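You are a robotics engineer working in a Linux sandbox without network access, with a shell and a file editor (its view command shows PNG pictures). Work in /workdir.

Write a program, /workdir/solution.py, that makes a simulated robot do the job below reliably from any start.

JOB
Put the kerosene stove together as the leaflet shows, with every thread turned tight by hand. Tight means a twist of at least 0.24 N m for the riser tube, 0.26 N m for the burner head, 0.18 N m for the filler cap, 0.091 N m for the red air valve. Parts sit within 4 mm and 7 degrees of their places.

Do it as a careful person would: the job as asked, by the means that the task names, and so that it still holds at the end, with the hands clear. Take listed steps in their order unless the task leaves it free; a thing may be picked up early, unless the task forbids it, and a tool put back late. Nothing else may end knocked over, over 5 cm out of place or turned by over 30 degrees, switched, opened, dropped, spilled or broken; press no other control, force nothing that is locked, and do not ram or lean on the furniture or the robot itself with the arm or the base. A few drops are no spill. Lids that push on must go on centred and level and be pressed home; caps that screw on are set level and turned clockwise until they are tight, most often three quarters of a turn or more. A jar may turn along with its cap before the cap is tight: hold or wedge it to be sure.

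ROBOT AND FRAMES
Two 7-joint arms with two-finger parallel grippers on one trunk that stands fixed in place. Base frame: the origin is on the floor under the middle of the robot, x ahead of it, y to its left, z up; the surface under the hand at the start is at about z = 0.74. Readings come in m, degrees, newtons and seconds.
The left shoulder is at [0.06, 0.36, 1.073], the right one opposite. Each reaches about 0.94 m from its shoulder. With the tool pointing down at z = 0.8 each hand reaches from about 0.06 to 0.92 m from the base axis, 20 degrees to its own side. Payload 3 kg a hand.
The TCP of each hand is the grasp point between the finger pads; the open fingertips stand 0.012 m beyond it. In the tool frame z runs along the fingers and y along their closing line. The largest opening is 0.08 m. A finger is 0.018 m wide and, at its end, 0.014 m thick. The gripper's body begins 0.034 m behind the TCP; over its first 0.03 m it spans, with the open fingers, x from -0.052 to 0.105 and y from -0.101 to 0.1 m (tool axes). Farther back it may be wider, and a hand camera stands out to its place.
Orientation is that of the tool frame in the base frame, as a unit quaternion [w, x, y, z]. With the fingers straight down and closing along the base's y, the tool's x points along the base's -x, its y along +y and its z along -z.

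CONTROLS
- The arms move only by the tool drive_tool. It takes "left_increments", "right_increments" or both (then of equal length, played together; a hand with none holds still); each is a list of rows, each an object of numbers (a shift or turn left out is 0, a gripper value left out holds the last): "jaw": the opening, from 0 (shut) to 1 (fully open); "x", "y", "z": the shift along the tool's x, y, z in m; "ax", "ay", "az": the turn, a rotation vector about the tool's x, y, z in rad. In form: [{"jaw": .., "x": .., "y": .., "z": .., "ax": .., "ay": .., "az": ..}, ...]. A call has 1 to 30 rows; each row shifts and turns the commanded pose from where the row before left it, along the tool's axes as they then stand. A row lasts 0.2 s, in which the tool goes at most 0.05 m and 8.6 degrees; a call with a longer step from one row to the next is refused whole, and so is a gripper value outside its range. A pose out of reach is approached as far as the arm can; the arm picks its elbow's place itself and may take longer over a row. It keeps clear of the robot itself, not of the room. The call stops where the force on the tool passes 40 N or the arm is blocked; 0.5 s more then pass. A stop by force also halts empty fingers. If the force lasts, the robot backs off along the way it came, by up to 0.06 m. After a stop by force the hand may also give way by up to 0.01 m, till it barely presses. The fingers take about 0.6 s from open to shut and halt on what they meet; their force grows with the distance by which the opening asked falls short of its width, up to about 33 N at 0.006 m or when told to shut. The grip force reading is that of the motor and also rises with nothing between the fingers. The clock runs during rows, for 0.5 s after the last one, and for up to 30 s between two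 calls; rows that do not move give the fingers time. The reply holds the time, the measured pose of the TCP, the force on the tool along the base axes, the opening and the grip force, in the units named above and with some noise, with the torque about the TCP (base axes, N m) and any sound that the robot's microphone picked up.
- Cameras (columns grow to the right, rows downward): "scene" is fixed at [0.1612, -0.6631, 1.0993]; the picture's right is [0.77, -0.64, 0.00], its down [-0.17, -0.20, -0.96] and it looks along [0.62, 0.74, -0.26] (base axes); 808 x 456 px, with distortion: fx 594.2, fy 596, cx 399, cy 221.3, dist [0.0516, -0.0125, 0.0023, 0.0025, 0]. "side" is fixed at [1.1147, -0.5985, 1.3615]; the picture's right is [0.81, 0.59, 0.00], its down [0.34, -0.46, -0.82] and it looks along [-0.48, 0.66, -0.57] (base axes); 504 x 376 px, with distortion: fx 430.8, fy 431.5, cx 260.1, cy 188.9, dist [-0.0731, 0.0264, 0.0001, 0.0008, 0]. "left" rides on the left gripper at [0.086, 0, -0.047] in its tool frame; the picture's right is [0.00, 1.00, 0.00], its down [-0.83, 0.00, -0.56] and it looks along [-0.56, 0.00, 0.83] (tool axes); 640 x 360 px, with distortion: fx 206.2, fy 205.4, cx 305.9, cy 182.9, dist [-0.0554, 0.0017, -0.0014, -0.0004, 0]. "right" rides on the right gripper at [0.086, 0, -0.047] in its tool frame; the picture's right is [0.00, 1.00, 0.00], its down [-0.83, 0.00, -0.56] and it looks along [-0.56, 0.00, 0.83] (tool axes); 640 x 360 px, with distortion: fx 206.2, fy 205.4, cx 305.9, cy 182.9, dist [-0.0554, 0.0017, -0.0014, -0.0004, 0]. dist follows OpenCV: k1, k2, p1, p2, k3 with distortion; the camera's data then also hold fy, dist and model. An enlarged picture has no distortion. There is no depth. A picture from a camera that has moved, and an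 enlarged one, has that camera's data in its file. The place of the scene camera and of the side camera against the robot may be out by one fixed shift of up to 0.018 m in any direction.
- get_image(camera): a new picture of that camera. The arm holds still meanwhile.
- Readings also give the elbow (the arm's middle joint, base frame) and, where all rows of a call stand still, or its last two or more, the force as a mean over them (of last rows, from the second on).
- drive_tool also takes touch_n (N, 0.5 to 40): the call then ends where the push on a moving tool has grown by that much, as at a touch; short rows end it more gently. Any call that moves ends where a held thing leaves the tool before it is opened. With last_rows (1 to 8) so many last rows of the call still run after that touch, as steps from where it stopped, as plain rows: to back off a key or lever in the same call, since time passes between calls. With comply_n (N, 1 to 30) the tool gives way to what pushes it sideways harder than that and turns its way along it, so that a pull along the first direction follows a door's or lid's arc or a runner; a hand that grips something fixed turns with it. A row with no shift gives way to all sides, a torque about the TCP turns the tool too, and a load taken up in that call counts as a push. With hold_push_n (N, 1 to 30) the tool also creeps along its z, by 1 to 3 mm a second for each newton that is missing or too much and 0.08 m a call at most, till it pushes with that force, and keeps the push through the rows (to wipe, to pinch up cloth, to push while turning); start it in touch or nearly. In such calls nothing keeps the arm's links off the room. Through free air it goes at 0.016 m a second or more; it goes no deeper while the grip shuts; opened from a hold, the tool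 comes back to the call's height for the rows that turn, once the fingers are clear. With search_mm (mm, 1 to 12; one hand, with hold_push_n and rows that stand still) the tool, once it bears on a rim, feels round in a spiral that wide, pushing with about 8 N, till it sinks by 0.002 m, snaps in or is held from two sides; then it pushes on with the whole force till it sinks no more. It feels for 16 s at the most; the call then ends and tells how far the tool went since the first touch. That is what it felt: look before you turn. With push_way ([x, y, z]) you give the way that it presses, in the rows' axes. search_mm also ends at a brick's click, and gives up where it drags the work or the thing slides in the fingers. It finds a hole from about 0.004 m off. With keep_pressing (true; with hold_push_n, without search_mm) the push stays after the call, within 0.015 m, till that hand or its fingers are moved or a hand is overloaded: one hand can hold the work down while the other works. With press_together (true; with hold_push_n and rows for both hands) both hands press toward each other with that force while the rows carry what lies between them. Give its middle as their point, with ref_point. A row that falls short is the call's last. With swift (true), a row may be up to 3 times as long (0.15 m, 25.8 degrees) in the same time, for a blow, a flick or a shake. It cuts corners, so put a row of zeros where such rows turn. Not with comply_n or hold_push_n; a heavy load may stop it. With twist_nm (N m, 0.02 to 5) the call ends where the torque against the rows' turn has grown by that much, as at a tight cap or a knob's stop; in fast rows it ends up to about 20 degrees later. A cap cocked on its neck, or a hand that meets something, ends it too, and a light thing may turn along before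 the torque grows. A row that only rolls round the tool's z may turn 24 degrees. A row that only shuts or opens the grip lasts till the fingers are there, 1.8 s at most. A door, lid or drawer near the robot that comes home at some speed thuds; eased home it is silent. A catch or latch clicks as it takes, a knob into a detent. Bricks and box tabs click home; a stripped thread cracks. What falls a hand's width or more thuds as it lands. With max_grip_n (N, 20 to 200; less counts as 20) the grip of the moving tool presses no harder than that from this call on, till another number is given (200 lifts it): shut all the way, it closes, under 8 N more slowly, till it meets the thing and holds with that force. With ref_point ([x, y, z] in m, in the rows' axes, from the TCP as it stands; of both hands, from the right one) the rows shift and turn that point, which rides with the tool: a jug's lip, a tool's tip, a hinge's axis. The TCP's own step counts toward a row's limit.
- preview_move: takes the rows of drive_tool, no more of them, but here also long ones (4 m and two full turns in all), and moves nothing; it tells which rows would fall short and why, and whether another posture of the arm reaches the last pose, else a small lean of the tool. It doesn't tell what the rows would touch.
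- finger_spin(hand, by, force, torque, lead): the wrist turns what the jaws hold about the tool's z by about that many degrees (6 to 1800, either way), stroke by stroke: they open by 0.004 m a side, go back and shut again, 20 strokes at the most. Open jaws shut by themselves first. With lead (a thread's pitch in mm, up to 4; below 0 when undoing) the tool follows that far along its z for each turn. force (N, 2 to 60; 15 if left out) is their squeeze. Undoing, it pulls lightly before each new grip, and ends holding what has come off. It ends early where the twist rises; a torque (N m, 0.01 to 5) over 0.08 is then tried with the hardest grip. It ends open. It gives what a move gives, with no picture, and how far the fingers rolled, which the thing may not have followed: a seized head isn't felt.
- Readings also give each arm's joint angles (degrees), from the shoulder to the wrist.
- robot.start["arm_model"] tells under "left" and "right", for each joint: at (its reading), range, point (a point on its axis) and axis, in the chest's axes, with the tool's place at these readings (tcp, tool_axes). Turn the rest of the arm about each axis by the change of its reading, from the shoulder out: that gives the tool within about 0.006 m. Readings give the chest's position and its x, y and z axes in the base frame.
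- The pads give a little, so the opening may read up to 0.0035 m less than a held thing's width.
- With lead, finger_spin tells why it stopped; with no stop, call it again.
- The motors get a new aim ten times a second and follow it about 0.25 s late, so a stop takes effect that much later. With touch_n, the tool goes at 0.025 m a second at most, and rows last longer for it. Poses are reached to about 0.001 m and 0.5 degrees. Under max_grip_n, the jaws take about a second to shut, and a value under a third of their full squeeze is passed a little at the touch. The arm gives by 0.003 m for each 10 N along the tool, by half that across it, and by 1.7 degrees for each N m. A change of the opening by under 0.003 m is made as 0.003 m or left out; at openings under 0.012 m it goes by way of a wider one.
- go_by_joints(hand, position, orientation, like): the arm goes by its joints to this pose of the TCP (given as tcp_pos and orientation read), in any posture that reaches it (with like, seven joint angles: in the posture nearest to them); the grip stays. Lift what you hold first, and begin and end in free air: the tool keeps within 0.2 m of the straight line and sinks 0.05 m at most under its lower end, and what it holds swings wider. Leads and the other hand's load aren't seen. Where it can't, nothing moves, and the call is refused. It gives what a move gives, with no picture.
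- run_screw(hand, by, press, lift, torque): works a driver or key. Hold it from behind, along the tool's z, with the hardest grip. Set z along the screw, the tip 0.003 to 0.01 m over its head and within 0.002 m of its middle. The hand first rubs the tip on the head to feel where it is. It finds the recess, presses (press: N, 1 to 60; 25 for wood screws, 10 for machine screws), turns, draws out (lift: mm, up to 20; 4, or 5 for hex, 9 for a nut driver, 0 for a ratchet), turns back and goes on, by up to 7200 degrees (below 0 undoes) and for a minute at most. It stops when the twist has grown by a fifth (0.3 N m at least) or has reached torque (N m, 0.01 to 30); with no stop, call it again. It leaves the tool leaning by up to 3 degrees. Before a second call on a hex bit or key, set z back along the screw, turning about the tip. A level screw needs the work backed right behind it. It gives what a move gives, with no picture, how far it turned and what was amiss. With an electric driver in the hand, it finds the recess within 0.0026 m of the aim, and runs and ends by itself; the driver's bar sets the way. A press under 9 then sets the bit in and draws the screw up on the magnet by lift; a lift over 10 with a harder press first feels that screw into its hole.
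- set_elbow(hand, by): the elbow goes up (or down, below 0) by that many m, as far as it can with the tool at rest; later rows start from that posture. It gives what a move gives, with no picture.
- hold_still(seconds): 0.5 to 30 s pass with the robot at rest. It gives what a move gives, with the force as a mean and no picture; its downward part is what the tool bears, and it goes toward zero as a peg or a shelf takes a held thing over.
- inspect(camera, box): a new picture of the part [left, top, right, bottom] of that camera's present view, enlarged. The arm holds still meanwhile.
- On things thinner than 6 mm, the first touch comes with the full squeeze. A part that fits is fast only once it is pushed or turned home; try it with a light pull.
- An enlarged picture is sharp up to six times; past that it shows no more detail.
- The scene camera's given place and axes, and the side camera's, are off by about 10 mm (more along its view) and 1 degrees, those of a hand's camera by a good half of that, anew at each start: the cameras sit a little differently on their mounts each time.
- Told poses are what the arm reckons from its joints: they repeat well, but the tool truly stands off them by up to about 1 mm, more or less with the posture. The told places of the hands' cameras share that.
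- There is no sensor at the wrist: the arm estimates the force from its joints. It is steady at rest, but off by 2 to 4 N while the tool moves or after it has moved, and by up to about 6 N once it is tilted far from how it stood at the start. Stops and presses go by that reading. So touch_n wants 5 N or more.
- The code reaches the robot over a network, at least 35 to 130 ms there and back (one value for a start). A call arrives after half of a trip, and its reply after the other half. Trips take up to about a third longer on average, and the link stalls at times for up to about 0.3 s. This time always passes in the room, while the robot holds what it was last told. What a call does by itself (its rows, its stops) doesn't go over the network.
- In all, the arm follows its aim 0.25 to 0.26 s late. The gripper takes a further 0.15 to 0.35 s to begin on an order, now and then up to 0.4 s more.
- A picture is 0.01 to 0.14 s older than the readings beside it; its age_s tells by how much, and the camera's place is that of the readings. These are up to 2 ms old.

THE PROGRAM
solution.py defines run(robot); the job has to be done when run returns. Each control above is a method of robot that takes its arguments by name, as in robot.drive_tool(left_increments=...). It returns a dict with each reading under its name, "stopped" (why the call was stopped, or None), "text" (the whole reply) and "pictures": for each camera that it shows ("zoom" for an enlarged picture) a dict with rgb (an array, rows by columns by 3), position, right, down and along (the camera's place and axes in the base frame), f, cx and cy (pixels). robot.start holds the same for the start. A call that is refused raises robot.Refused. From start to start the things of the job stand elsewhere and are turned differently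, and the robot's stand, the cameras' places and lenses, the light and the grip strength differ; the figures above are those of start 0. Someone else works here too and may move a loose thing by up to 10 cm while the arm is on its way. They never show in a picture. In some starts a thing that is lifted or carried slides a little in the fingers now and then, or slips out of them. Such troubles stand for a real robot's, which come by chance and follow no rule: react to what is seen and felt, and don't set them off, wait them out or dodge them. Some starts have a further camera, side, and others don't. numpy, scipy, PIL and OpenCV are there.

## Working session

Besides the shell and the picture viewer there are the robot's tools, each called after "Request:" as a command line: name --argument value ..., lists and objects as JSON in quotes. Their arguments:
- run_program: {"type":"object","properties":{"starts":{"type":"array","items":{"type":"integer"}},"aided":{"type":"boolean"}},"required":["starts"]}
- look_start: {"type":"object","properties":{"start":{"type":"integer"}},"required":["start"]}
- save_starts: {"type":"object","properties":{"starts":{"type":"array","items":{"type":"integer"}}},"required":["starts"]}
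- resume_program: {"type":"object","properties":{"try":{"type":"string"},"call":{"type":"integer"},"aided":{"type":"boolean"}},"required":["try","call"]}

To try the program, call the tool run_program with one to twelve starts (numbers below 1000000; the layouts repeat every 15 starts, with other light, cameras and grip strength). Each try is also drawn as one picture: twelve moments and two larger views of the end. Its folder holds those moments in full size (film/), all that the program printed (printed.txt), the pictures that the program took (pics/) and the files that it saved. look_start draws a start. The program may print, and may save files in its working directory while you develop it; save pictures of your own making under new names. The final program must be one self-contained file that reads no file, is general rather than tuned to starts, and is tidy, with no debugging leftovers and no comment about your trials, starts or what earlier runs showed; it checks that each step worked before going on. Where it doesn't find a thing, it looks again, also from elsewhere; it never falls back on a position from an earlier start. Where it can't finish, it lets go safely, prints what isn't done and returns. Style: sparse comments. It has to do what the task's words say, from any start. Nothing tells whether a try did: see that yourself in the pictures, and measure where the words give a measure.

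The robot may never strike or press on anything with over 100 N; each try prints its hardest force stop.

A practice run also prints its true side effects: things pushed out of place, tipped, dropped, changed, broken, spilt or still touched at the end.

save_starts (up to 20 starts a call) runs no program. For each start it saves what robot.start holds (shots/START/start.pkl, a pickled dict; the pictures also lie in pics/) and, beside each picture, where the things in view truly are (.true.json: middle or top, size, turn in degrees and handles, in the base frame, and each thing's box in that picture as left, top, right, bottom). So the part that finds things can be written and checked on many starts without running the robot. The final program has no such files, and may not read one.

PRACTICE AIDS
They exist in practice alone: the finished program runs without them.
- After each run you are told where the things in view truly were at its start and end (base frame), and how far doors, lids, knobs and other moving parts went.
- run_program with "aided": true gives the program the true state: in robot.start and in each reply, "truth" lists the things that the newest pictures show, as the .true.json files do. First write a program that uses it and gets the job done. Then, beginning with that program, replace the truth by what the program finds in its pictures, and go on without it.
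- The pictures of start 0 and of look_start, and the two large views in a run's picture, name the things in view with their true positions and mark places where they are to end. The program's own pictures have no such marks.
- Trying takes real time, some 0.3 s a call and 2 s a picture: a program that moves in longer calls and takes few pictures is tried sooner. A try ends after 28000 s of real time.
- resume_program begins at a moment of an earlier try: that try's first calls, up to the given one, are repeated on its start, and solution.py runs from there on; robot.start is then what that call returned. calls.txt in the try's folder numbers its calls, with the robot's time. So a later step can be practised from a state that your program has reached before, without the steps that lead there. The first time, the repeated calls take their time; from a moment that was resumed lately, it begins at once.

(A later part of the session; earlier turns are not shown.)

Request:
run_program --starts '[125,126,127,128,129,130,131,132,133,134,135,136]' --aided false

```text
start 125: the program ran to its end; ended at 1797 s after 1136 calls; force stops 0; side effects: none; picture: runs/041_start125/film.png
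truly, at the start (base frame, m): stove tank middle [0.69, -0.045, 0.798], turned -2.0 degrees; fuel strainer middle [0.642, 0.355, 0.751], turned 36.0 degrees; pump plunger middle [0.706, -0.397, 0.772], turned -104.0 degrees; copper spirit cup middle [0.59, -0.199, 0.746], turned -43.0 degrees; inner flame cap middle [0.807, -0.16, 0.747], turned -90.0 degrees; outer flame cap middle [0.906, -0.118, 0.753], turned 154.0 degrees; wind guard middle [0.61, -0.391, 0.757], turned 67.0 degrees; stove leg middle [0.8, -0.238, 0.828], turned -93.0 degrees; stove leg middle [0.797, -0.283, 0.828], turned -93.0 degrees; stove leg middle [0.795, -0.328, 0.828], turned -93.0 degrees; pan ring middle [0.836, 0.347, 0.747], turned -11.0 degrees; filler cap middle [0.861, 0.035, 0.756], turned -93.0 degrees; red air valve middle [0.567, 0.336, 0.746], turned -75.0 degrees; riser tube middle [0.715, -0.27, 0.753], turned 10.0 degrees; burner head middle [0.803, -0.481, 0.77], turned 79.0 degrees; parts block middle [0.795, -0.338, 0.753], turned -93.0 degrees
truly, at the end (base frame, m): stove tank middle [0.689, -0.045, 0.798], turned -2.0 degrees; fuel strainer middle [0.642, -0.061, 0.837], turned 169.0 degrees; pump plunger middle [0.76, -0.08, 0.85], turned -176.0 degrees; copper spirit cup middle [0.689, -0.036, 0.86], turned -65.0 degrees; inner flame cap middle [0.689, -0.037, 0.915], turned 118.0 degrees; outer flame cap middle [0.69, -0.036, 0.915], turned -165.0 degrees; wind guard middle [0.689, -0.036, 0.907], turned 20.0 degrees; stove leg middle [0.766, 0.005, 0.868], turned -74.0 degrees; stove leg middle [0.615, 0.011, 0.868], turned -15.0 degrees; stove leg middle [0.686, -0.124, 0.868], turned -14.0 degrees; pan ring middle [0.678, -0.029, 0.947], turned -122.0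 degrees; filler cap middle [0.641, -0.061, 0.845], turned 177.0 degrees; red air valve middle [0.641, -0.061, 0.861], turned 74.0 degrees; riser tube middle [0.689, -0.036, 0.849], turned 62.0 degrees; burner head middle [0.689, -0.036, 0.887], turned 71.0 degrees
Mishap: the inner flame cap cannot be reached.
Mishap: the inner flame cap is not where it should be.
Mishap: something on the table has moved.
The stove is put together.

start 126: the program ran to its end; ended at 1806 s after 1103 calls; force stops 0; side effects: none; picture: runs/041_start126/film.png
truly, at the start (base frame, m): stove tank middle [0.618, 0.041, 0.796], turned 164.0 degrees; fuel strainer middle [0.599, 0.281, 0.751], turned 13.0 degrees; pump plunger middle [0.951, -0.335, 0.772], turned -61.0 degrees; copper spirit cup middle [0.607, -0.37, 0.746], turned 113.0 degrees; inner flame cap middle [0.837, 0.069, 0.747], turned -143.0 degrees; outer flame cap middle [0.706, -0.185, 0.753], turned 36.0 degrees; wind guard middle [0.603, -0.226, 0.757], turned 114.0 degrees; stove leg middle [0.792, -0.077, 0.828], turned -68.0 degrees; stove leg middle [0.809, -0.119, 0.828], turned -68.0 degrees; stove leg middle [0.826, -0.161, 0.828], turned -68.0 degrees; pan ring middle [0.75, 0.283, 0.747], turned 86.0 degrees; filler cap middle [0.832, 0.134, 0.756], turned 59.0 degrees; red air valve middle [0.617, 0.42, 0.746], turned 97.0 degrees; riser tube middle [0.701, -0.271, 0.753], turned -52.0 degrees; burner head middle [0.841, -0.357, 0.77], turned 75.0 degrees; parts block middle [0.83, -0.17, 0.753], turned -68.0 degrees
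truly, at the end (base frame, m): stove tank middle [0.631, -0.002, 0.798], turned -160.0 degrees; fuel strainer middle [0.67, 0.03, 0.837], turned -163.0 degrees; pump plunger middle [0.552, 0.005, 0.85], turned -62.0 degrees; copper spirit cup middle [0.635, -0.01, 0.86], turned -99.0 degrees; inner flame cap middle [0.634, -0.011, 0.915], turned -123.0 degrees; outer flame cap middle [0.635, -0.011, 0.915], turned 176.0 degrees; wind guard middle [0.635, -0.011, 0.907], turned 119.0 degrees; stove leg middle [0.577, -0.077, 0.868], turned -161.0 degrees; stove leg middle [0.721, -0.026, 0.868], turned -160.0 degrees; stove leg middle [0.605, 0.073, 0.868], turned -158.0 degrees; pan ring middle [0.626, -0.019, 0.947], turned -41.0 degrees; filler cap middle [0.669, 0.031, 0.845], turned -56.0 degrees; red air valve middle [0.669, 0.031, 0.861], turned -28.0 degrees; riser tube middle [0.634, -0.01, 0.849], turned -85.0 degrees; burner head middle [0.634, -0.01, 0.887], turned -101.0 degrees
The stove is put together.

start 127: the program ran to its end; ended at 1998 s after 1191 calls; force stops 0; side effects: none; picture: runs/041_start127/film.png
truly, at the start (base frame, m): stove tank middle [0.751, 0.192, 0.798], turned 175.0 degrees; fuel strainer middle [0.621, 0.173, 0.751], turned -176.0 degrees; pump plunger middle [0.694, 0.054, 0.772], turned -77.0 degrees; copper spirit cup middle [0.724, -0.234, 0.746], turned 177.0 degrees; inner flame cap middle [0.629, 0.02, 0.747], turned -93.0 degrees; outer flame cap middle [0.707, -0.029, 0.753], turned 59.0 degrees; wind guard middle [0.637, -0.188, 0.757], turned 128.0 degrees; stove leg middle [0.82, 0.005, 0.828], turned -90.0 degrees; stove leg middle [0.82, -0.04, 0.828], turned -90.0 degrees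; stove leg middle [0.82, -0.085, 0.828], turned -90.0 degrees; pan ring middle [0.764, 0.432, 0.747], turned -95.0 degrees; filler cap middle [0.688, 0.597, 0.756], turned 112.0 degrees; red air valve middle [0.639, 0.486, 0.746], turned 78.0 degrees; riser tube middle [0.601, 0.245, 0.753], turned 53.0 degrees; burner head middle [0.919, -0.111, 0.77], turned 116.0 degrees; parts block middle [0.82, -0.095, 0.753], turned -90.0 degrees
truly, at the end (base frame, m): stove tank middle [0.702, 0.101, 0.798], turned -151.0 degrees; fuel strainer middle [0.734, 0.14, 0.837], turned -116.0 degrees; pump plunger middle [0.623, 0.094, 0.85], turned 155.0 degrees; copper spirit cup middle [0.708, 0.093, 0.86], turned -40.0 degrees; inner flame cap middle [0.707, 0.093, 0.915], turned -63.0 degrees; outer flame cap middle [0.707, 0.094, 0.915], turned -107.0 degrees; wind guard middle [0.706, 0.093, 0.907], turned -68.0 degrees; stove leg middle [0.662, 0.017, 0.868], turned -29.0 degrees; stove leg middle [0.795, 0.092, 0.868], turned -29.0 degrees; stove leg middle [0.663, 0.17, 0.868], turned -72.0 degrees; pan ring middle [0.701, 0.104, 0.947], turned -150.0 degrees; filler cap middle [0.734, 0.139, 0.845], turned -46.0 degrees; red air valve middle [0.734, 0.139, 0.861], turned -22.0 degrees; riser tube middle [0.707, 0.093, 0.849], turned -166.0 degrees; burner head middle [0.707, 0.093, 0.887], turned 111.0 degrees
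The stove is put together.

start 128: the program ran to its end; ended at 2013 s after 1281 calls; force stops 0; side effects: none; picture: runs/041_start128/film.png
truly, at the start (base frame, m): stove tank middle [0.8, 0.077, 0.798], turned -177.0 degrees; fuel strainer middle [0.576, -0.018, 0.751], turned -105.0 degrees; pump plunger middle [0.919, -0.319, 0.772], turned 53.0 degrees; copper spirit cup middle [0.656, -0.027, 0.746], turned 35.0 degrees; inner flame cap middle [0.636, 0.165, 0.747], turned -48.0 degrees; outer flame cap middle [0.604, -0.211, 0.753], turned -51.0 degrees; wind guard middle [0.893, -0.232, 0.757], turned -74.0 degrees; stove leg middle [0.725, -0.139, 0.828], turned -97.0 degrees; stove leg middle [0.72, -0.183, 0.828], turned -97.0 degrees; stove leg middle [0.714, -0.228, 0.828], turned -97.0 degrees; pan ring middle [0.772, 0.4, 0.747], turned 16.0 degrees; filler cap middle [0.657, 0.228, 0.756], turned 45.0 degrees; red air valve middle [0.591, 0.336, 0.746], turned -16.0 degrees; riser tube middle [0.725, 0.205, 0.753], turned 176.0 degrees; burner head middle [0.87, -0.104, 0.77], turned -99.0 degrees; parts block middle [0.713, -0.238, 0.753], turned -97.0 degrees
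truly, at the end (base frame, m): stove tank middle [0.729, 0.107, 0.798], turned -161.0 degrees; fuel strainer middle [0.767, 0.139, 0.837], turned 109.0 degrees; pump plunger middle [0.649, 0.114, 0.85], turned -161.0 degrees; copper spirit cup middle [0.732, 0.099, 0.86], turned 140.0 degrees; inner flame cap middle [0.732, 0.099, 0.915], turned 76.0 degrees; outer flame cap middle [0.731, 0.098, 0.915], turned 133.0 degrees; wind guard middle [0.732, 0.098, 0.907], turned -40.0 degrees; stove leg middle [0.674, 0.032, 0.868], turned 167.0 degrees; stove leg middle [0.818, 0.082, 0.868], turned -131.0 degrees; stove leg middle [0.703, 0.182, 0.868], turned -161.0 degrees; pan ring middle [0.724, 0.09, 0.947], turned -41.0 degrees; filler cap middle [0.767, 0.139, 0.845], turned 5.0 degrees; red air valve middle [0.767, 0.139, 0.861], turned -13.0 degrees; riser tube middle [0.732, 0.098, 0.849], turned 125.0 degrees; burner head middle [0.732, 0.098, 0.887], turned 26.0 degrees
The stove is put together.

start 129: the program ran to its end; ended at 2000 s after 1192 calls; force stops 0; side effects: none; picture: runs/041_start129/film.png
truly, at the start (base frame, m): stove tank middle [0.658, 0.142, 0.798], turned 176.0 degrees; fuel strainer middle [0.605, 0.566, 0.751], turned 168.0 degrees; pump plunger middle [0.885, -0.126, 0.772], turned -78.0 degrees; copper spirit cup middle [0.804, 0.128, 0.746], turned -17.0 degrees; inner flame cap middle [0.681, -0.023, 0.747], turned -36.0 degrees; outer flame cap middle [0.618, -0.009, 0.753], turned -108.0 degrees; wind guard middle [0.688, -0.204, 0.757], turned 95.0 degrees; stove leg middle [0.811, -0.007, 0.828], turned -98.0 degrees; stove leg middle [0.805, -0.051, 0.828], turned -98.0 degrees; stove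 leg middle [0.799, -0.096, 0.828], turned -98.0 degrees; pan ring middle [0.802, 0.557, 0.747], turned 87.0 degrees; filler cap middle [0.841, 0.225, 0.756], turned -171.0 degrees; red air valve middle [0.613, 0.318, 0.746], turned -146.0 degrees; riser tube middle [0.762, 0.296, 0.753], turned 23.0 degrees; burner head middle [0.903, 0.073, 0.77], turned -38.0 degrees; parts block middle [0.798, -0.106, 0.753], turned -98.0 degrees
truly, at the end (base frame, m): stove tank middle [0.66, 0.142, 0.798], turned 176.0 degrees; fuel strainer middle [0.708, 0.157, 0.837], turned 38.0 degrees; pump plunger middle [0.59, 0.18, 0.85], turned -166.0 degrees; copper spirit cup middle [0.66, 0.133, 0.86], turned -16.0 degrees; inner flame cap middle [0.659, 0.133, 0.915], turned 36.0 degrees; outer flame cap middle [0.659, 0.133, 0.915], turned 23.0 degrees; wind guard middle [0.66, 0.133, 0.907], turned -15.0 degrees; stove leg middle [0.58, 0.095, 0.868], turned 108.0 degrees; stove leg middle [0.732, 0.084, 0.868], turned -54.0 degrees; stove leg middle [0.666, 0.221, 0.868], turned 173.0 degrees; pan ring middle [0.66, 0.145, 0.947], turned 176.0 degrees; filler cap middle [0.708, 0.157, 0.845], turned 11.0 degrees; red air valve middle [0.708, 0.157, 0.861], turned -21.0 degrees; riser tube middle [0.659, 0.133, 0.849], turned -123.0 degrees; burner head middle [0.659, 0.133, 0.887], turned -54.0 degrees
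Mishap: the strainer slipped out of the fingers.
The stove is put together.

start 130: the program ran to its end; ended at 1372 s after 840 calls; force stops 0; side effects: none; picture: runs/041_start130/film.png
truly, at the start (base frame, m): stove tank middle [0.704, 0.174, 0.798], turned 97.0 degrees; fuel strainer middle [0.664, -0.056, 0.751], turned -69.0 degrees; pump plunger middle [0.779, -0.201, 0.772], turned -77.0 degrees; copper spirit cup middle [0.63, 0.007, 0.746], turned -162.0 degrees; inner flame cap middle [0.889, -0.09, 0.747], turned 23.0 degrees; outer flame cap middle [0.631, -0.213, 0.753], turned 141.0 degrees; wind guard middle [0.776, -0.002, 0.757], turned 105.0 degrees; stove leg middle [0.82, -0.095, 0.828], turned -90.0 degrees; stove leg middle [0.82, -0.14, 0.828], turned -90.0 degrees; stove leg middle [0.82, -0.185, 0.828], turned -90.0 degrees; pan ring middle [0.809, 0.469, 0.747], turned 152.0 degrees; filler cap middle [0.641, 0.335, 0.756], turned -171.0 degrees; red air valve middle [0.601, 0.42, 0.746], turned 120.0 degrees; riser tube middle [0.865, 0.214, 0.753], turned 51.0 degrees; burner head middle [0.72, -0.345, 0.77], turned 157.0 degrees
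truly, at the end (base frame, m): stove tank middle [0.705, 0.171, 0.798], turned 95.0 degrees; fuel strainer middle [0.726, 0.126, 0.837], turned 95.0 degrees; pump plunger middle [0.732, 0.246, 0.85], turned -100.0 degrees; copper spirit cup middle [0.696, 0.17, 0.86], turned -52.0 degrees; inner flame cap middle [0.889, -0.09, 0.747], turned 23.0 degrees; outer flame cap middle [0.631, -0.213, 0.753], turned 141.0 degrees; wind guard middle [0.776, -0.002, 0.757], turned 105.0 degrees; stove leg middle [0.82, -0.095, 0.828], turned -90.0 degrees; stove leg middle [0.82, -0.14, 0.828], turned -90.0 degrees; stove leg middle [0.82, -0.185, 0.828], turned -90.0 degrees; pan ring middle [0.809, 0.469, 0.747], turned 152.0 degrees; filler cap middle [0.727, 0.126, 0.845], turned 20.0 degrees; red air valve middle [0.727, 0.126, 0.861], turned 152.0 degrees; riser tube middle [0.696, 0.17, 0.849], turned 167.0 degrees; burner head middle [0.948, -0.225, 0.764], turned -32.0 degrees
Mishap: something on the table has moved.
Mishap: the burner head slipped out of the fingers.
Mishap: the burner head cannot be reached.
Mishap: the burner head cannot be reached.
Mishap: the burner head cannot be reached.
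Mishap: the burner head cannot be reached.
Mishap: the burner head cannot be reached.
Mishap: the burner head cannot be reached.
Mishap: the burner head cannot be reached.
Mishap: the burner head cannot be reached.
Mishap: the burner head cannot be reached.
Mishap: the burner head cannot be reached.
Mishap: the burner head cannot be reached.
Mishap: the burner head cannot be reached.
Mishap: the burner head cannot be reached.
Mishap: the burner head cannot be reached.
Mishap: the burner head cannot be reached.
Mishap: the burner head cannot be reached.
Mishap: the burner head cannot be reached.
Mishap: the burner head cannot be reached.
Not done: burner head, inner flame cap, outer flame cap, wind guard, leg 1, leg 2, leg 3, pan ring.

start 131: the program ran to its end; ended at 1910 s after 1185 calls; force stops 0; side effects: none; picture: runs/041_start131/film.png
truly, at the start (base frame, m): stove tank middle [0.705, -0.051, 0.798], turned -92.0 degrees; fuel strainer middle [0.668, 0.197, 0.751], turned 66.0 degrees; pump plunger middle [0.726, -0.225, 0.772], turned -87.0 degrees; copper spirit cup middle [0.672, -0.491, 0.746], turned 44.0 degrees; inner flame cap middle [0.841, -0.185, 0.747], turned 151.0 degrees; outer flame cap middle [0.928, -0.303, 0.753], turned -3.0 degrees; wind guard middle [0.641, -0.245, 0.757], turned 104.0 degrees; stove leg middle [0.821, -0.259, 0.828], turned -85.0 degrees; stove leg middle [0.825, -0.304, 0.828], turned -85.0 degrees; stove leg middle [0.829, -0.349, 0.828], turned -85.0 degrees; pan ring middle [0.792, 0.169, 0.747], turned 180.0 degrees; filler cap middle [0.755, 0.35, 0.756], turned -106.0 degrees; red air valve middle [0.645, 0.276, 0.746], turned 93.0 degrees; riser tube middle [0.572, 0.06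, 0.753], turned -109.0 degrees; burner head middle [0.665, -0.347, 0.77], turned 88.0 degrees
truly, at the end (base frame, m): stove tank middle [0.677, -0.003, 0.798], turned -94.0 degrees; fuel strainer middle [0.662, 0.044, 0.837], turned 58.0 degrees; pump plunger middle [0.639, -0.073, 0.85], turned 32.0 degrees; copper spirit cup middle [0.686, -0.003, 0.86], turned -52.0 degrees; inner flame cap middle [0.687, -0.003, 0.915], turned 73.0 degrees; outer flame cap middle [0.686, -0.004, 0.915], turned 143.0 degrees; wind guard middle [0.686, -0.003, 0.907], turned 86.0 degrees; stove leg middle [0.725, -0.082, 0.868], turned -54.0 degrees; stove leg middle [0.734, 0.07, 0.868], turned -48.0 degrees; stove leg middle [0.598, 0.002, 0.868], turned -49.0 degrees; pan ring middle [0.694, 0.006, 0.947], turned 146.0 degrees; filler cap middle [0.662, 0.045, 0.845], turned 143.0 degrees; red air valve middle [0.662, 0.045, 0.861], turned -19.0 degrees; riser tube middle [0.686, -0.003, 0.849], turned -112.0 degrees; burner head middle [0.686, -0.003, 0.887], turned 26.0 degrees
Mishap: the pan ring slipped out of the fingers.
Mishap: the pan ring slipped out of the fingers.
Mishap: the pan ring slipped out of the fingers.
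Mishap: the pan ring cannot be reached.
The stove is put together.

start 132: the program ran to its end; ended at 2296 s after 1378 calls; force stops 0; side effects: none; picture: runs/041_start132/film.png
truly, at the start (base frame, m): stove tank middle [0.663, -0.158, 0.798], turned 96.0 degrees; fuel strainer middle [0.711, -0.029, 0.751], turned -63.0 degrees; pump plunger middle [0.805, -0.156, 0.772], turned -23.0 degrees; copper spirit cup middle [0.587, -0.339, 0.746], turned 98.0 degrees; inner flame cap middle [0.878, -0.097, 0.747], turned 131.0 degrees; outer flame cap middle [0.687, -0.404, 0.753], turned 26.0 degrees; wind guard middle [0.697, -0.56, 0.757], turned -79.0 degrees; stove leg middle [0.819, -0.293, 0.828], turned -90.0 degrees; stove leg middle [0.819, -0.338, 0.828], turned -90.0 degrees; stove leg middle [0.819, -0.383, 0.828], turned -90.0 degrees; pan ring middle [0.697, 0.257, 0.747], turned 79.0 degrees; filler cap middle [0.617, 0.063, 0.756], turned -1.0 degrees; red air valve middle [0.826, 0.122, 0.746], turned 100.0 degrees; riser tube middle [0.663, -0.323, 0.753], turned 152.0 degrees; burner head middle [0.956, -0.391, 0.77], turned -49.0 degrees; parts block middle [0.819, -0.393, 0.753], turned -90.0 degrees
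truly, at the end (base frame, m): stove tank middle [0.711, -0.09, 0.798], turned 88.0 degrees; fuel strainer middle [0.728, -0.137, 0.837], turned -131.0 degrees; pump plunger middle [0.747, -0.019, 0.85], turned 125.0 degrees; copper spirit cup middle [0.702, -0.09, 0.86], turned 85.0 degrees; inner flame cap middle [0.703, -0.089, 0.915], turned -107.0 degrees; outer flame cap middle [0.703, -0.089, 0.915], turned 144.0 degrees; wind guard middle [0.702, -0.089, 0.907], turned 9.0 degrees; stove leg middle [0.661, -0.012, 0.868], turned 72.0 degrees; stove leg middle [0.655, -0.165, 0.868], turned 96.0 degrees; stove leg middle [0.791, -0.093, 0.868], turned 84.0 degrees; pan ring middle [0.714, -0.089, 0.947], turned 88.0 degrees; filler cap middle [0.728, -0.138, 0.845], turned 58.0 degrees; red air valve middle [0.728, -0.138, 0.861], turned 144.0 degrees; riser tube middle [0.702, -0.09, 0.849], turned -168.0 degrees; burner head middle [0.702, -0.09, 0.887], turned 136.0 degrees
Mishap: the inner flame cap slipped out of the fingers.
Mishap: the inner flame cap cannot be reached.
Mishap: the inner flame cap slipped out of the fingers.
Mishap: the strainer slipped out of the fingers.
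Mishap: the grip on the strainer failed.
Mishap: something on the table has moved.
Mishap: the spirit cup slipped out of the fingers.
Mishap: the burner head slipped out of the fingers.
The stove is put together.

start 133: the program ran to its end; ended at 773 s after 462 calls; force stops 0; side effects: none; picture: runs/041_start133/film.png
truly, at the start (base frame, m): stove tank middle [0.729, 0.013, 0.798], turned -1.0 degrees; fuel strainer middle [0.594, 0.378, 0.751], turned -62.0 degrees; pump plunger middle [0.884, -0.054, 0.772], turned 16.0 degrees; copper spirit cup middle [0.591, -0.031, 0.746], turned -172.0 degrees; inner flame cap middle [0.716, -0.119, 0.747], turned 173.0 degrees; outer flame cap middle [0.923, -0.265, 0.753], turned -26.0 degrees; wind guard middle [0.634, -0.299, 0.757], turned -151.0 degrees; stove leg middle [0.82, -0.195, 0.828], turned -90.0 degrees; stove leg middle [0.82, -0.24, 0.828], turned -90.0 degrees; stove leg middle [0.82, -0.285, 0.828], turned -90.0 degrees; pan ring middle [0.811, 0.255, 0.747], turned -28.0 degrees; filler cap middle [0.65, 0.33, 0.756], turned -34.0 degrees; red air valve middle [0.602, 0.238, 0.746], turned -28.0 degrees; riser tube middle [0.604, -0.193, 0.753], turned 109.0 degrees; burner head middle [0.743, -0.299, 0.77], turned 151.0 degrees; parts block middle [0.82, -0.295, 0.753], turned -90.0 degrees
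truly, at the end (base frame, m): stove tank middle [0.707, 0.309, 0.798], turned -14.0 degrees; fuel strainer middle [0.658, 0.304, 0.837], turned 134.0 degrees; pump plunger middle [0.884, -0.054, 0.772], turned 16.0 degrees; copper spirit cup middle [0.591, -0.031, 0.746], turned -172.0 degrees; inner flame cap middle [0.716, -0.119, 0.747], turned 173.0 degrees; outer flame cap middle [0.923, -0.265, 0.753], turned -26.0 degrees; wind guard middle [0.634, -0.299, 0.757], turned -151.0 degrees; stove leg middle [0.82, -0.195, 0.828], turned -90.0 degrees; stove leg middle [0.82, -0.24, 0.828], turned -90.0 degrees; stove leg middle [0.82, -0.285, 0.828], turned -90.0 degrees; pan ring middle [0.715, 0.488, 0.747], turned 60.0 degrees; filler cap middle [0.658, 0.303, 0.849], turned 125.0 degrees; red air valve middle [0.602, 0.238, 0.746], turned -28.0 degrees; riser tube middle [0.604, -0.193, 0.753], turned 109.0 degrees; burner head middle [0.743, -0.299, 0.77], turned 151.0 degrees
Mishap: the filler cap is not to be seen down on its seat.
Mishap: something on the table has moved.
Mishap: something on the table has moved.
Mishap: something on the table has moved.
Mishap: something on the table has moved.
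Mishap: something on the table has moved.
Mishap: something on the table has moved.
Mishap: something on the table has moved.
Mishap: something on the table has moved.
Not done: filler cap, air valve, plunger, riser tube, spirit cup, burner head, inner flame cap, outer flame cap, wind guard, leg 1, leg 2, leg 3, pan ring.

start 134: the program ran to its end; ended at 1688 s after 997 calls; force stops 0; side effects: none; picture: runs/041_start134/film.png
truly, at the start (base frame, m): stove tank middle [0.745, 0.126, 0.798], turned 167.0 degrees; fuel strainer middle [0.568, 0.196, 0.751], turned 146.0 degrees; pump plunger middle [0.822, -0.014, 0.772], turned -56.0 degrees; copper spirit cup middle [0.76, -0.025, 0.746], turned 10.0 degrees; inner flame cap middle [0.638, -0.192, 0.747], turned -145.0 degrees; outer flame cap middle [0.609, -0.032, 0.753], turned 50.0 degrees; wind guard middle [0.664, -0.283, 0.757], turned -98.0 degrees; stove leg middle [0.82, -0.095, 0.828], turned -90.0 degrees; stove leg middle [0.82, -0.14, 0.828], turned -90.0 degrees; stove leg middle [0.82, -0.185, 0.828], turned -90.0 degrees; pan ring middle [0.799, 0.359, 0.747], turned -92.0 degrees; filler cap middle [0.728, 0.521, 0.756], turned -38.0 degrees; red air valve middle [0.622, 0.319, 0.746], turned -82.0 degrees; riser tube middle [0.716, -0.213, 0.753], turned -150.0 degrees; burner head middle [0.879, -0.329, 0.764], turned 123.0 degrees; parts block middle [0.82, -0.195, 0.753], turned -90.0 degrees
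truly, at the end (base frame, m): stove tank middle [0.746, 0.126, 0.798], turned 168.0 degrees; fuel strainer middle [0.795, 0.133, 0.837], turned -32.0 degrees; pump plunger middle [0.682, 0.174, 0.85], turned -88.0 degrees; copper spirit cup middle [0.745, 0.117, 0.86], turned -89.0 degrees; inner flame cap middle [0.744, 0.116, 0.915], turned -128.0 degrees; outer flame cap middle [0.744, 0.117, 0.915], turned -143.0 degrees; wind guard middle [0.743, 0.117, 0.907], turned 114.0 degrees; stove leg middle [0.66, 0.091, 0.868], turned 133.0 degrees; stove leg middle [0.809, 0.058, 0.868], turned -2.0 degrees; stove leg middle [0.763, 0.203, 0.868], turned -162.0 degrees; pan ring middle [0.752, 0.109, 0.947], turned 47.0 degrees; filler cap middle [0.796, 0.133, 0.845], turned 119.0 degrees; red air valve middle [0.796, 0.133, 0.861], turned -18.0 degrees; riser tube middle [0.744, 0.117, 0.849], turned -103.0 degrees; burner head middle [0.744, 0.117, 0.887], turned -146.0 degrees
Mishap: something on the table has moved.
The stove is put together.

start 135: the program ran to its end; ended at 1723 s after 1049 calls; force stops 0; side effects: none; picture: runs/041_start135/film.png
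truly, at the start (base frame, m): stove tank middle [0.661, 0.035, 0.798], turned 9.0 degrees; fuel strainer middle [0.607, 0.347, 0.751], turned -23.0 degrees; pump plunger middle [0.927, -0.201, 0.772], turned -29.0 degrees; copper spirit cup middle [0.837, -0.08, 0.746], turned -127.0 degrees; inner flame cap middle [0.748, -0.201, 0.747], turned -142.0 degrees; outer flame cap middle [0.806, 0.093, 0.753], turned 67.0 degrees; wind guard middle [0.655, -0.272, 0.757], turned 46.0 degrees; stove leg middle [0.822, -0.173, 0.828], turned -90.0 degrees; stove leg middle [0.822, -0.218, 0.828], turned -90.0 degrees; stove leg middle [0.822, -0.263, 0.828], turned -90.0 degrees; pan ring middle [0.77, 0.266, 0.747], turned 103.0 degrees; filler cap middle [0.748, 0.417, 0.756], turned -87.0 degrees; red air valve middle [0.598, 0.395, 0.746], turned 83.0 degrees; riser tube middle [0.66, -0.126, 0.753], turned 138.0 degrees; burner head middle [0.639, -0.362, 0.77], turned 11.0 degrees; parts block middle [0.822, -0.273, 0.753], turned -90.0 degrees
truly, at the end (base frame, m): stove tank middle [0.661, 0.034, 0.798], turned 9.0 degrees; fuel strainer middle [0.617, 0.009, 0.837], turned 1.0 degrees; pump plunger middle [0.737, 0.013, 0.85], turned -21.0 degrees; copper spirit cup middle [0.659, 0.043, 0.86], turned 149.0 degrees; inner flame cap middle [0.66, 0.043, 0.915], turned -148.0 degrees; outer flame cap middle [0.659, 0.043, 0.915], turned 1.0 degrees; wind guard middle [0.66, 0.043, 0.907], turned -94.0 degrees; stove leg middle [0.728, 0.098, 0.868], turned -22.0 degrees; stove leg middle [0.577, 0.075, 0.868], turned -3.0 degrees; stove leg middle [0.672, -0.044, 0.868], turned -2.0 degrees; pan ring middle [0.662, 0.031, 0.947], turned 9.0 degrees;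 filler cap middle [0.617, 0.009, 0.845], turned -91.0 degrees; red air valve middle [0.617, 0.009, 0.861], turned 126.0 degrees; riser tube middle [0.659, 0.043, 0.849], turned 102.0 degrees; burner head middle [0.659, 0.043, 0.887], turned -127.0 degrees
The stove is put together.

start 136: the program ran to its end; ended at 1730 s after 1062 calls; force stops 0; side effects: none; picture: runs/041_start136/film.png
truly, at the start (base frame, m): stove tank middle [0.673, -0.028, 0.798], turned -6.0 degrees; fuel strainer middle [0.662, 0.118, 0.751], turned 45.0 degrees; pump plunger middle [0.837, -0.446, 0.772], turned -157.0 degrees; copper spirit cup middle [0.816, -0.045, 0.746], turned -155.0 degrees; inner flame cap middle [0.586, -0.222, 0.747], turned 35.0 degrees; outer flame cap middle [0.655, -0.267, 0.753], turned 172.0 degrees; wind guard middle [0.73, -0.197, 0.757], turned 87.0 degrees; stove leg middle [0.812, -0.214, 0.828], turned -91.0 degrees; stove leg middle [0.811, -0.259, 0.828], turned -91.0 degrees; stove leg middle [0.81, -0.304, 0.828], turned -91.0 degrees; pan ring middle [0.78, 0.297, 0.747], turned -47.0 degrees; filler cap middle [0.813, 0.041, 0.756], turned 152.0 degrees; red air valve middle [0.806, 0.119, 0.746], turned -84.0 degrees; riser tube middle [0.595, -0.277, 0.753], turned -106.0 degrees; burner head middle [0.862, -0.147, 0.77], turned 82.0 degrees; parts block middle [0.81, -0.314, 0.753], turned -91.0 degrees
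truly, at the end (base frame, m): stove tank middle [0.627, -0.074, 0.798], turned -22.0 degrees; pump plunger middle [0.682, -0.132, 0.85], turned 153.0 degrees; copper spirit cup middle [0.63, -0.066, 0.86], turned 5.0 degrees; inner flame cap middle [0.631, -0.066, 0.915], turned 40.0 degrees; outer flame cap middle [0.63, -0.066, 0.915], turned 90.0 degrees; wind guard middle [0.631, -0.067, 0.907], turned 79.0 degrees; stove leg middle [0.717, -0.054, 0.868], turned -36.0 degrees; stove leg middle [0.576, 0.003, 0.868], turned -33.0 degrees; stove leg middle [0.598, -0.148, 0.868], turned -33.0 degrees; pan ring middle [0.623, -0.057, 0.947], turned -141.0 degrees; filler cap middle [0.577, -0.074, 0.845], turned -24.0 degrees; red air valve middle [0.577, -0.074, 0.861], turned 81.0 degrees; riser tube middle [0.63, -0.066, 0.849], turned 38.0 degrees; burner head middle [0.63, -0.066, 0.887], turned 177.0 degrees
Mishap: the grip on the spirit cup failed.
Mishap: something on the table has moved.
The stove is put together.
```

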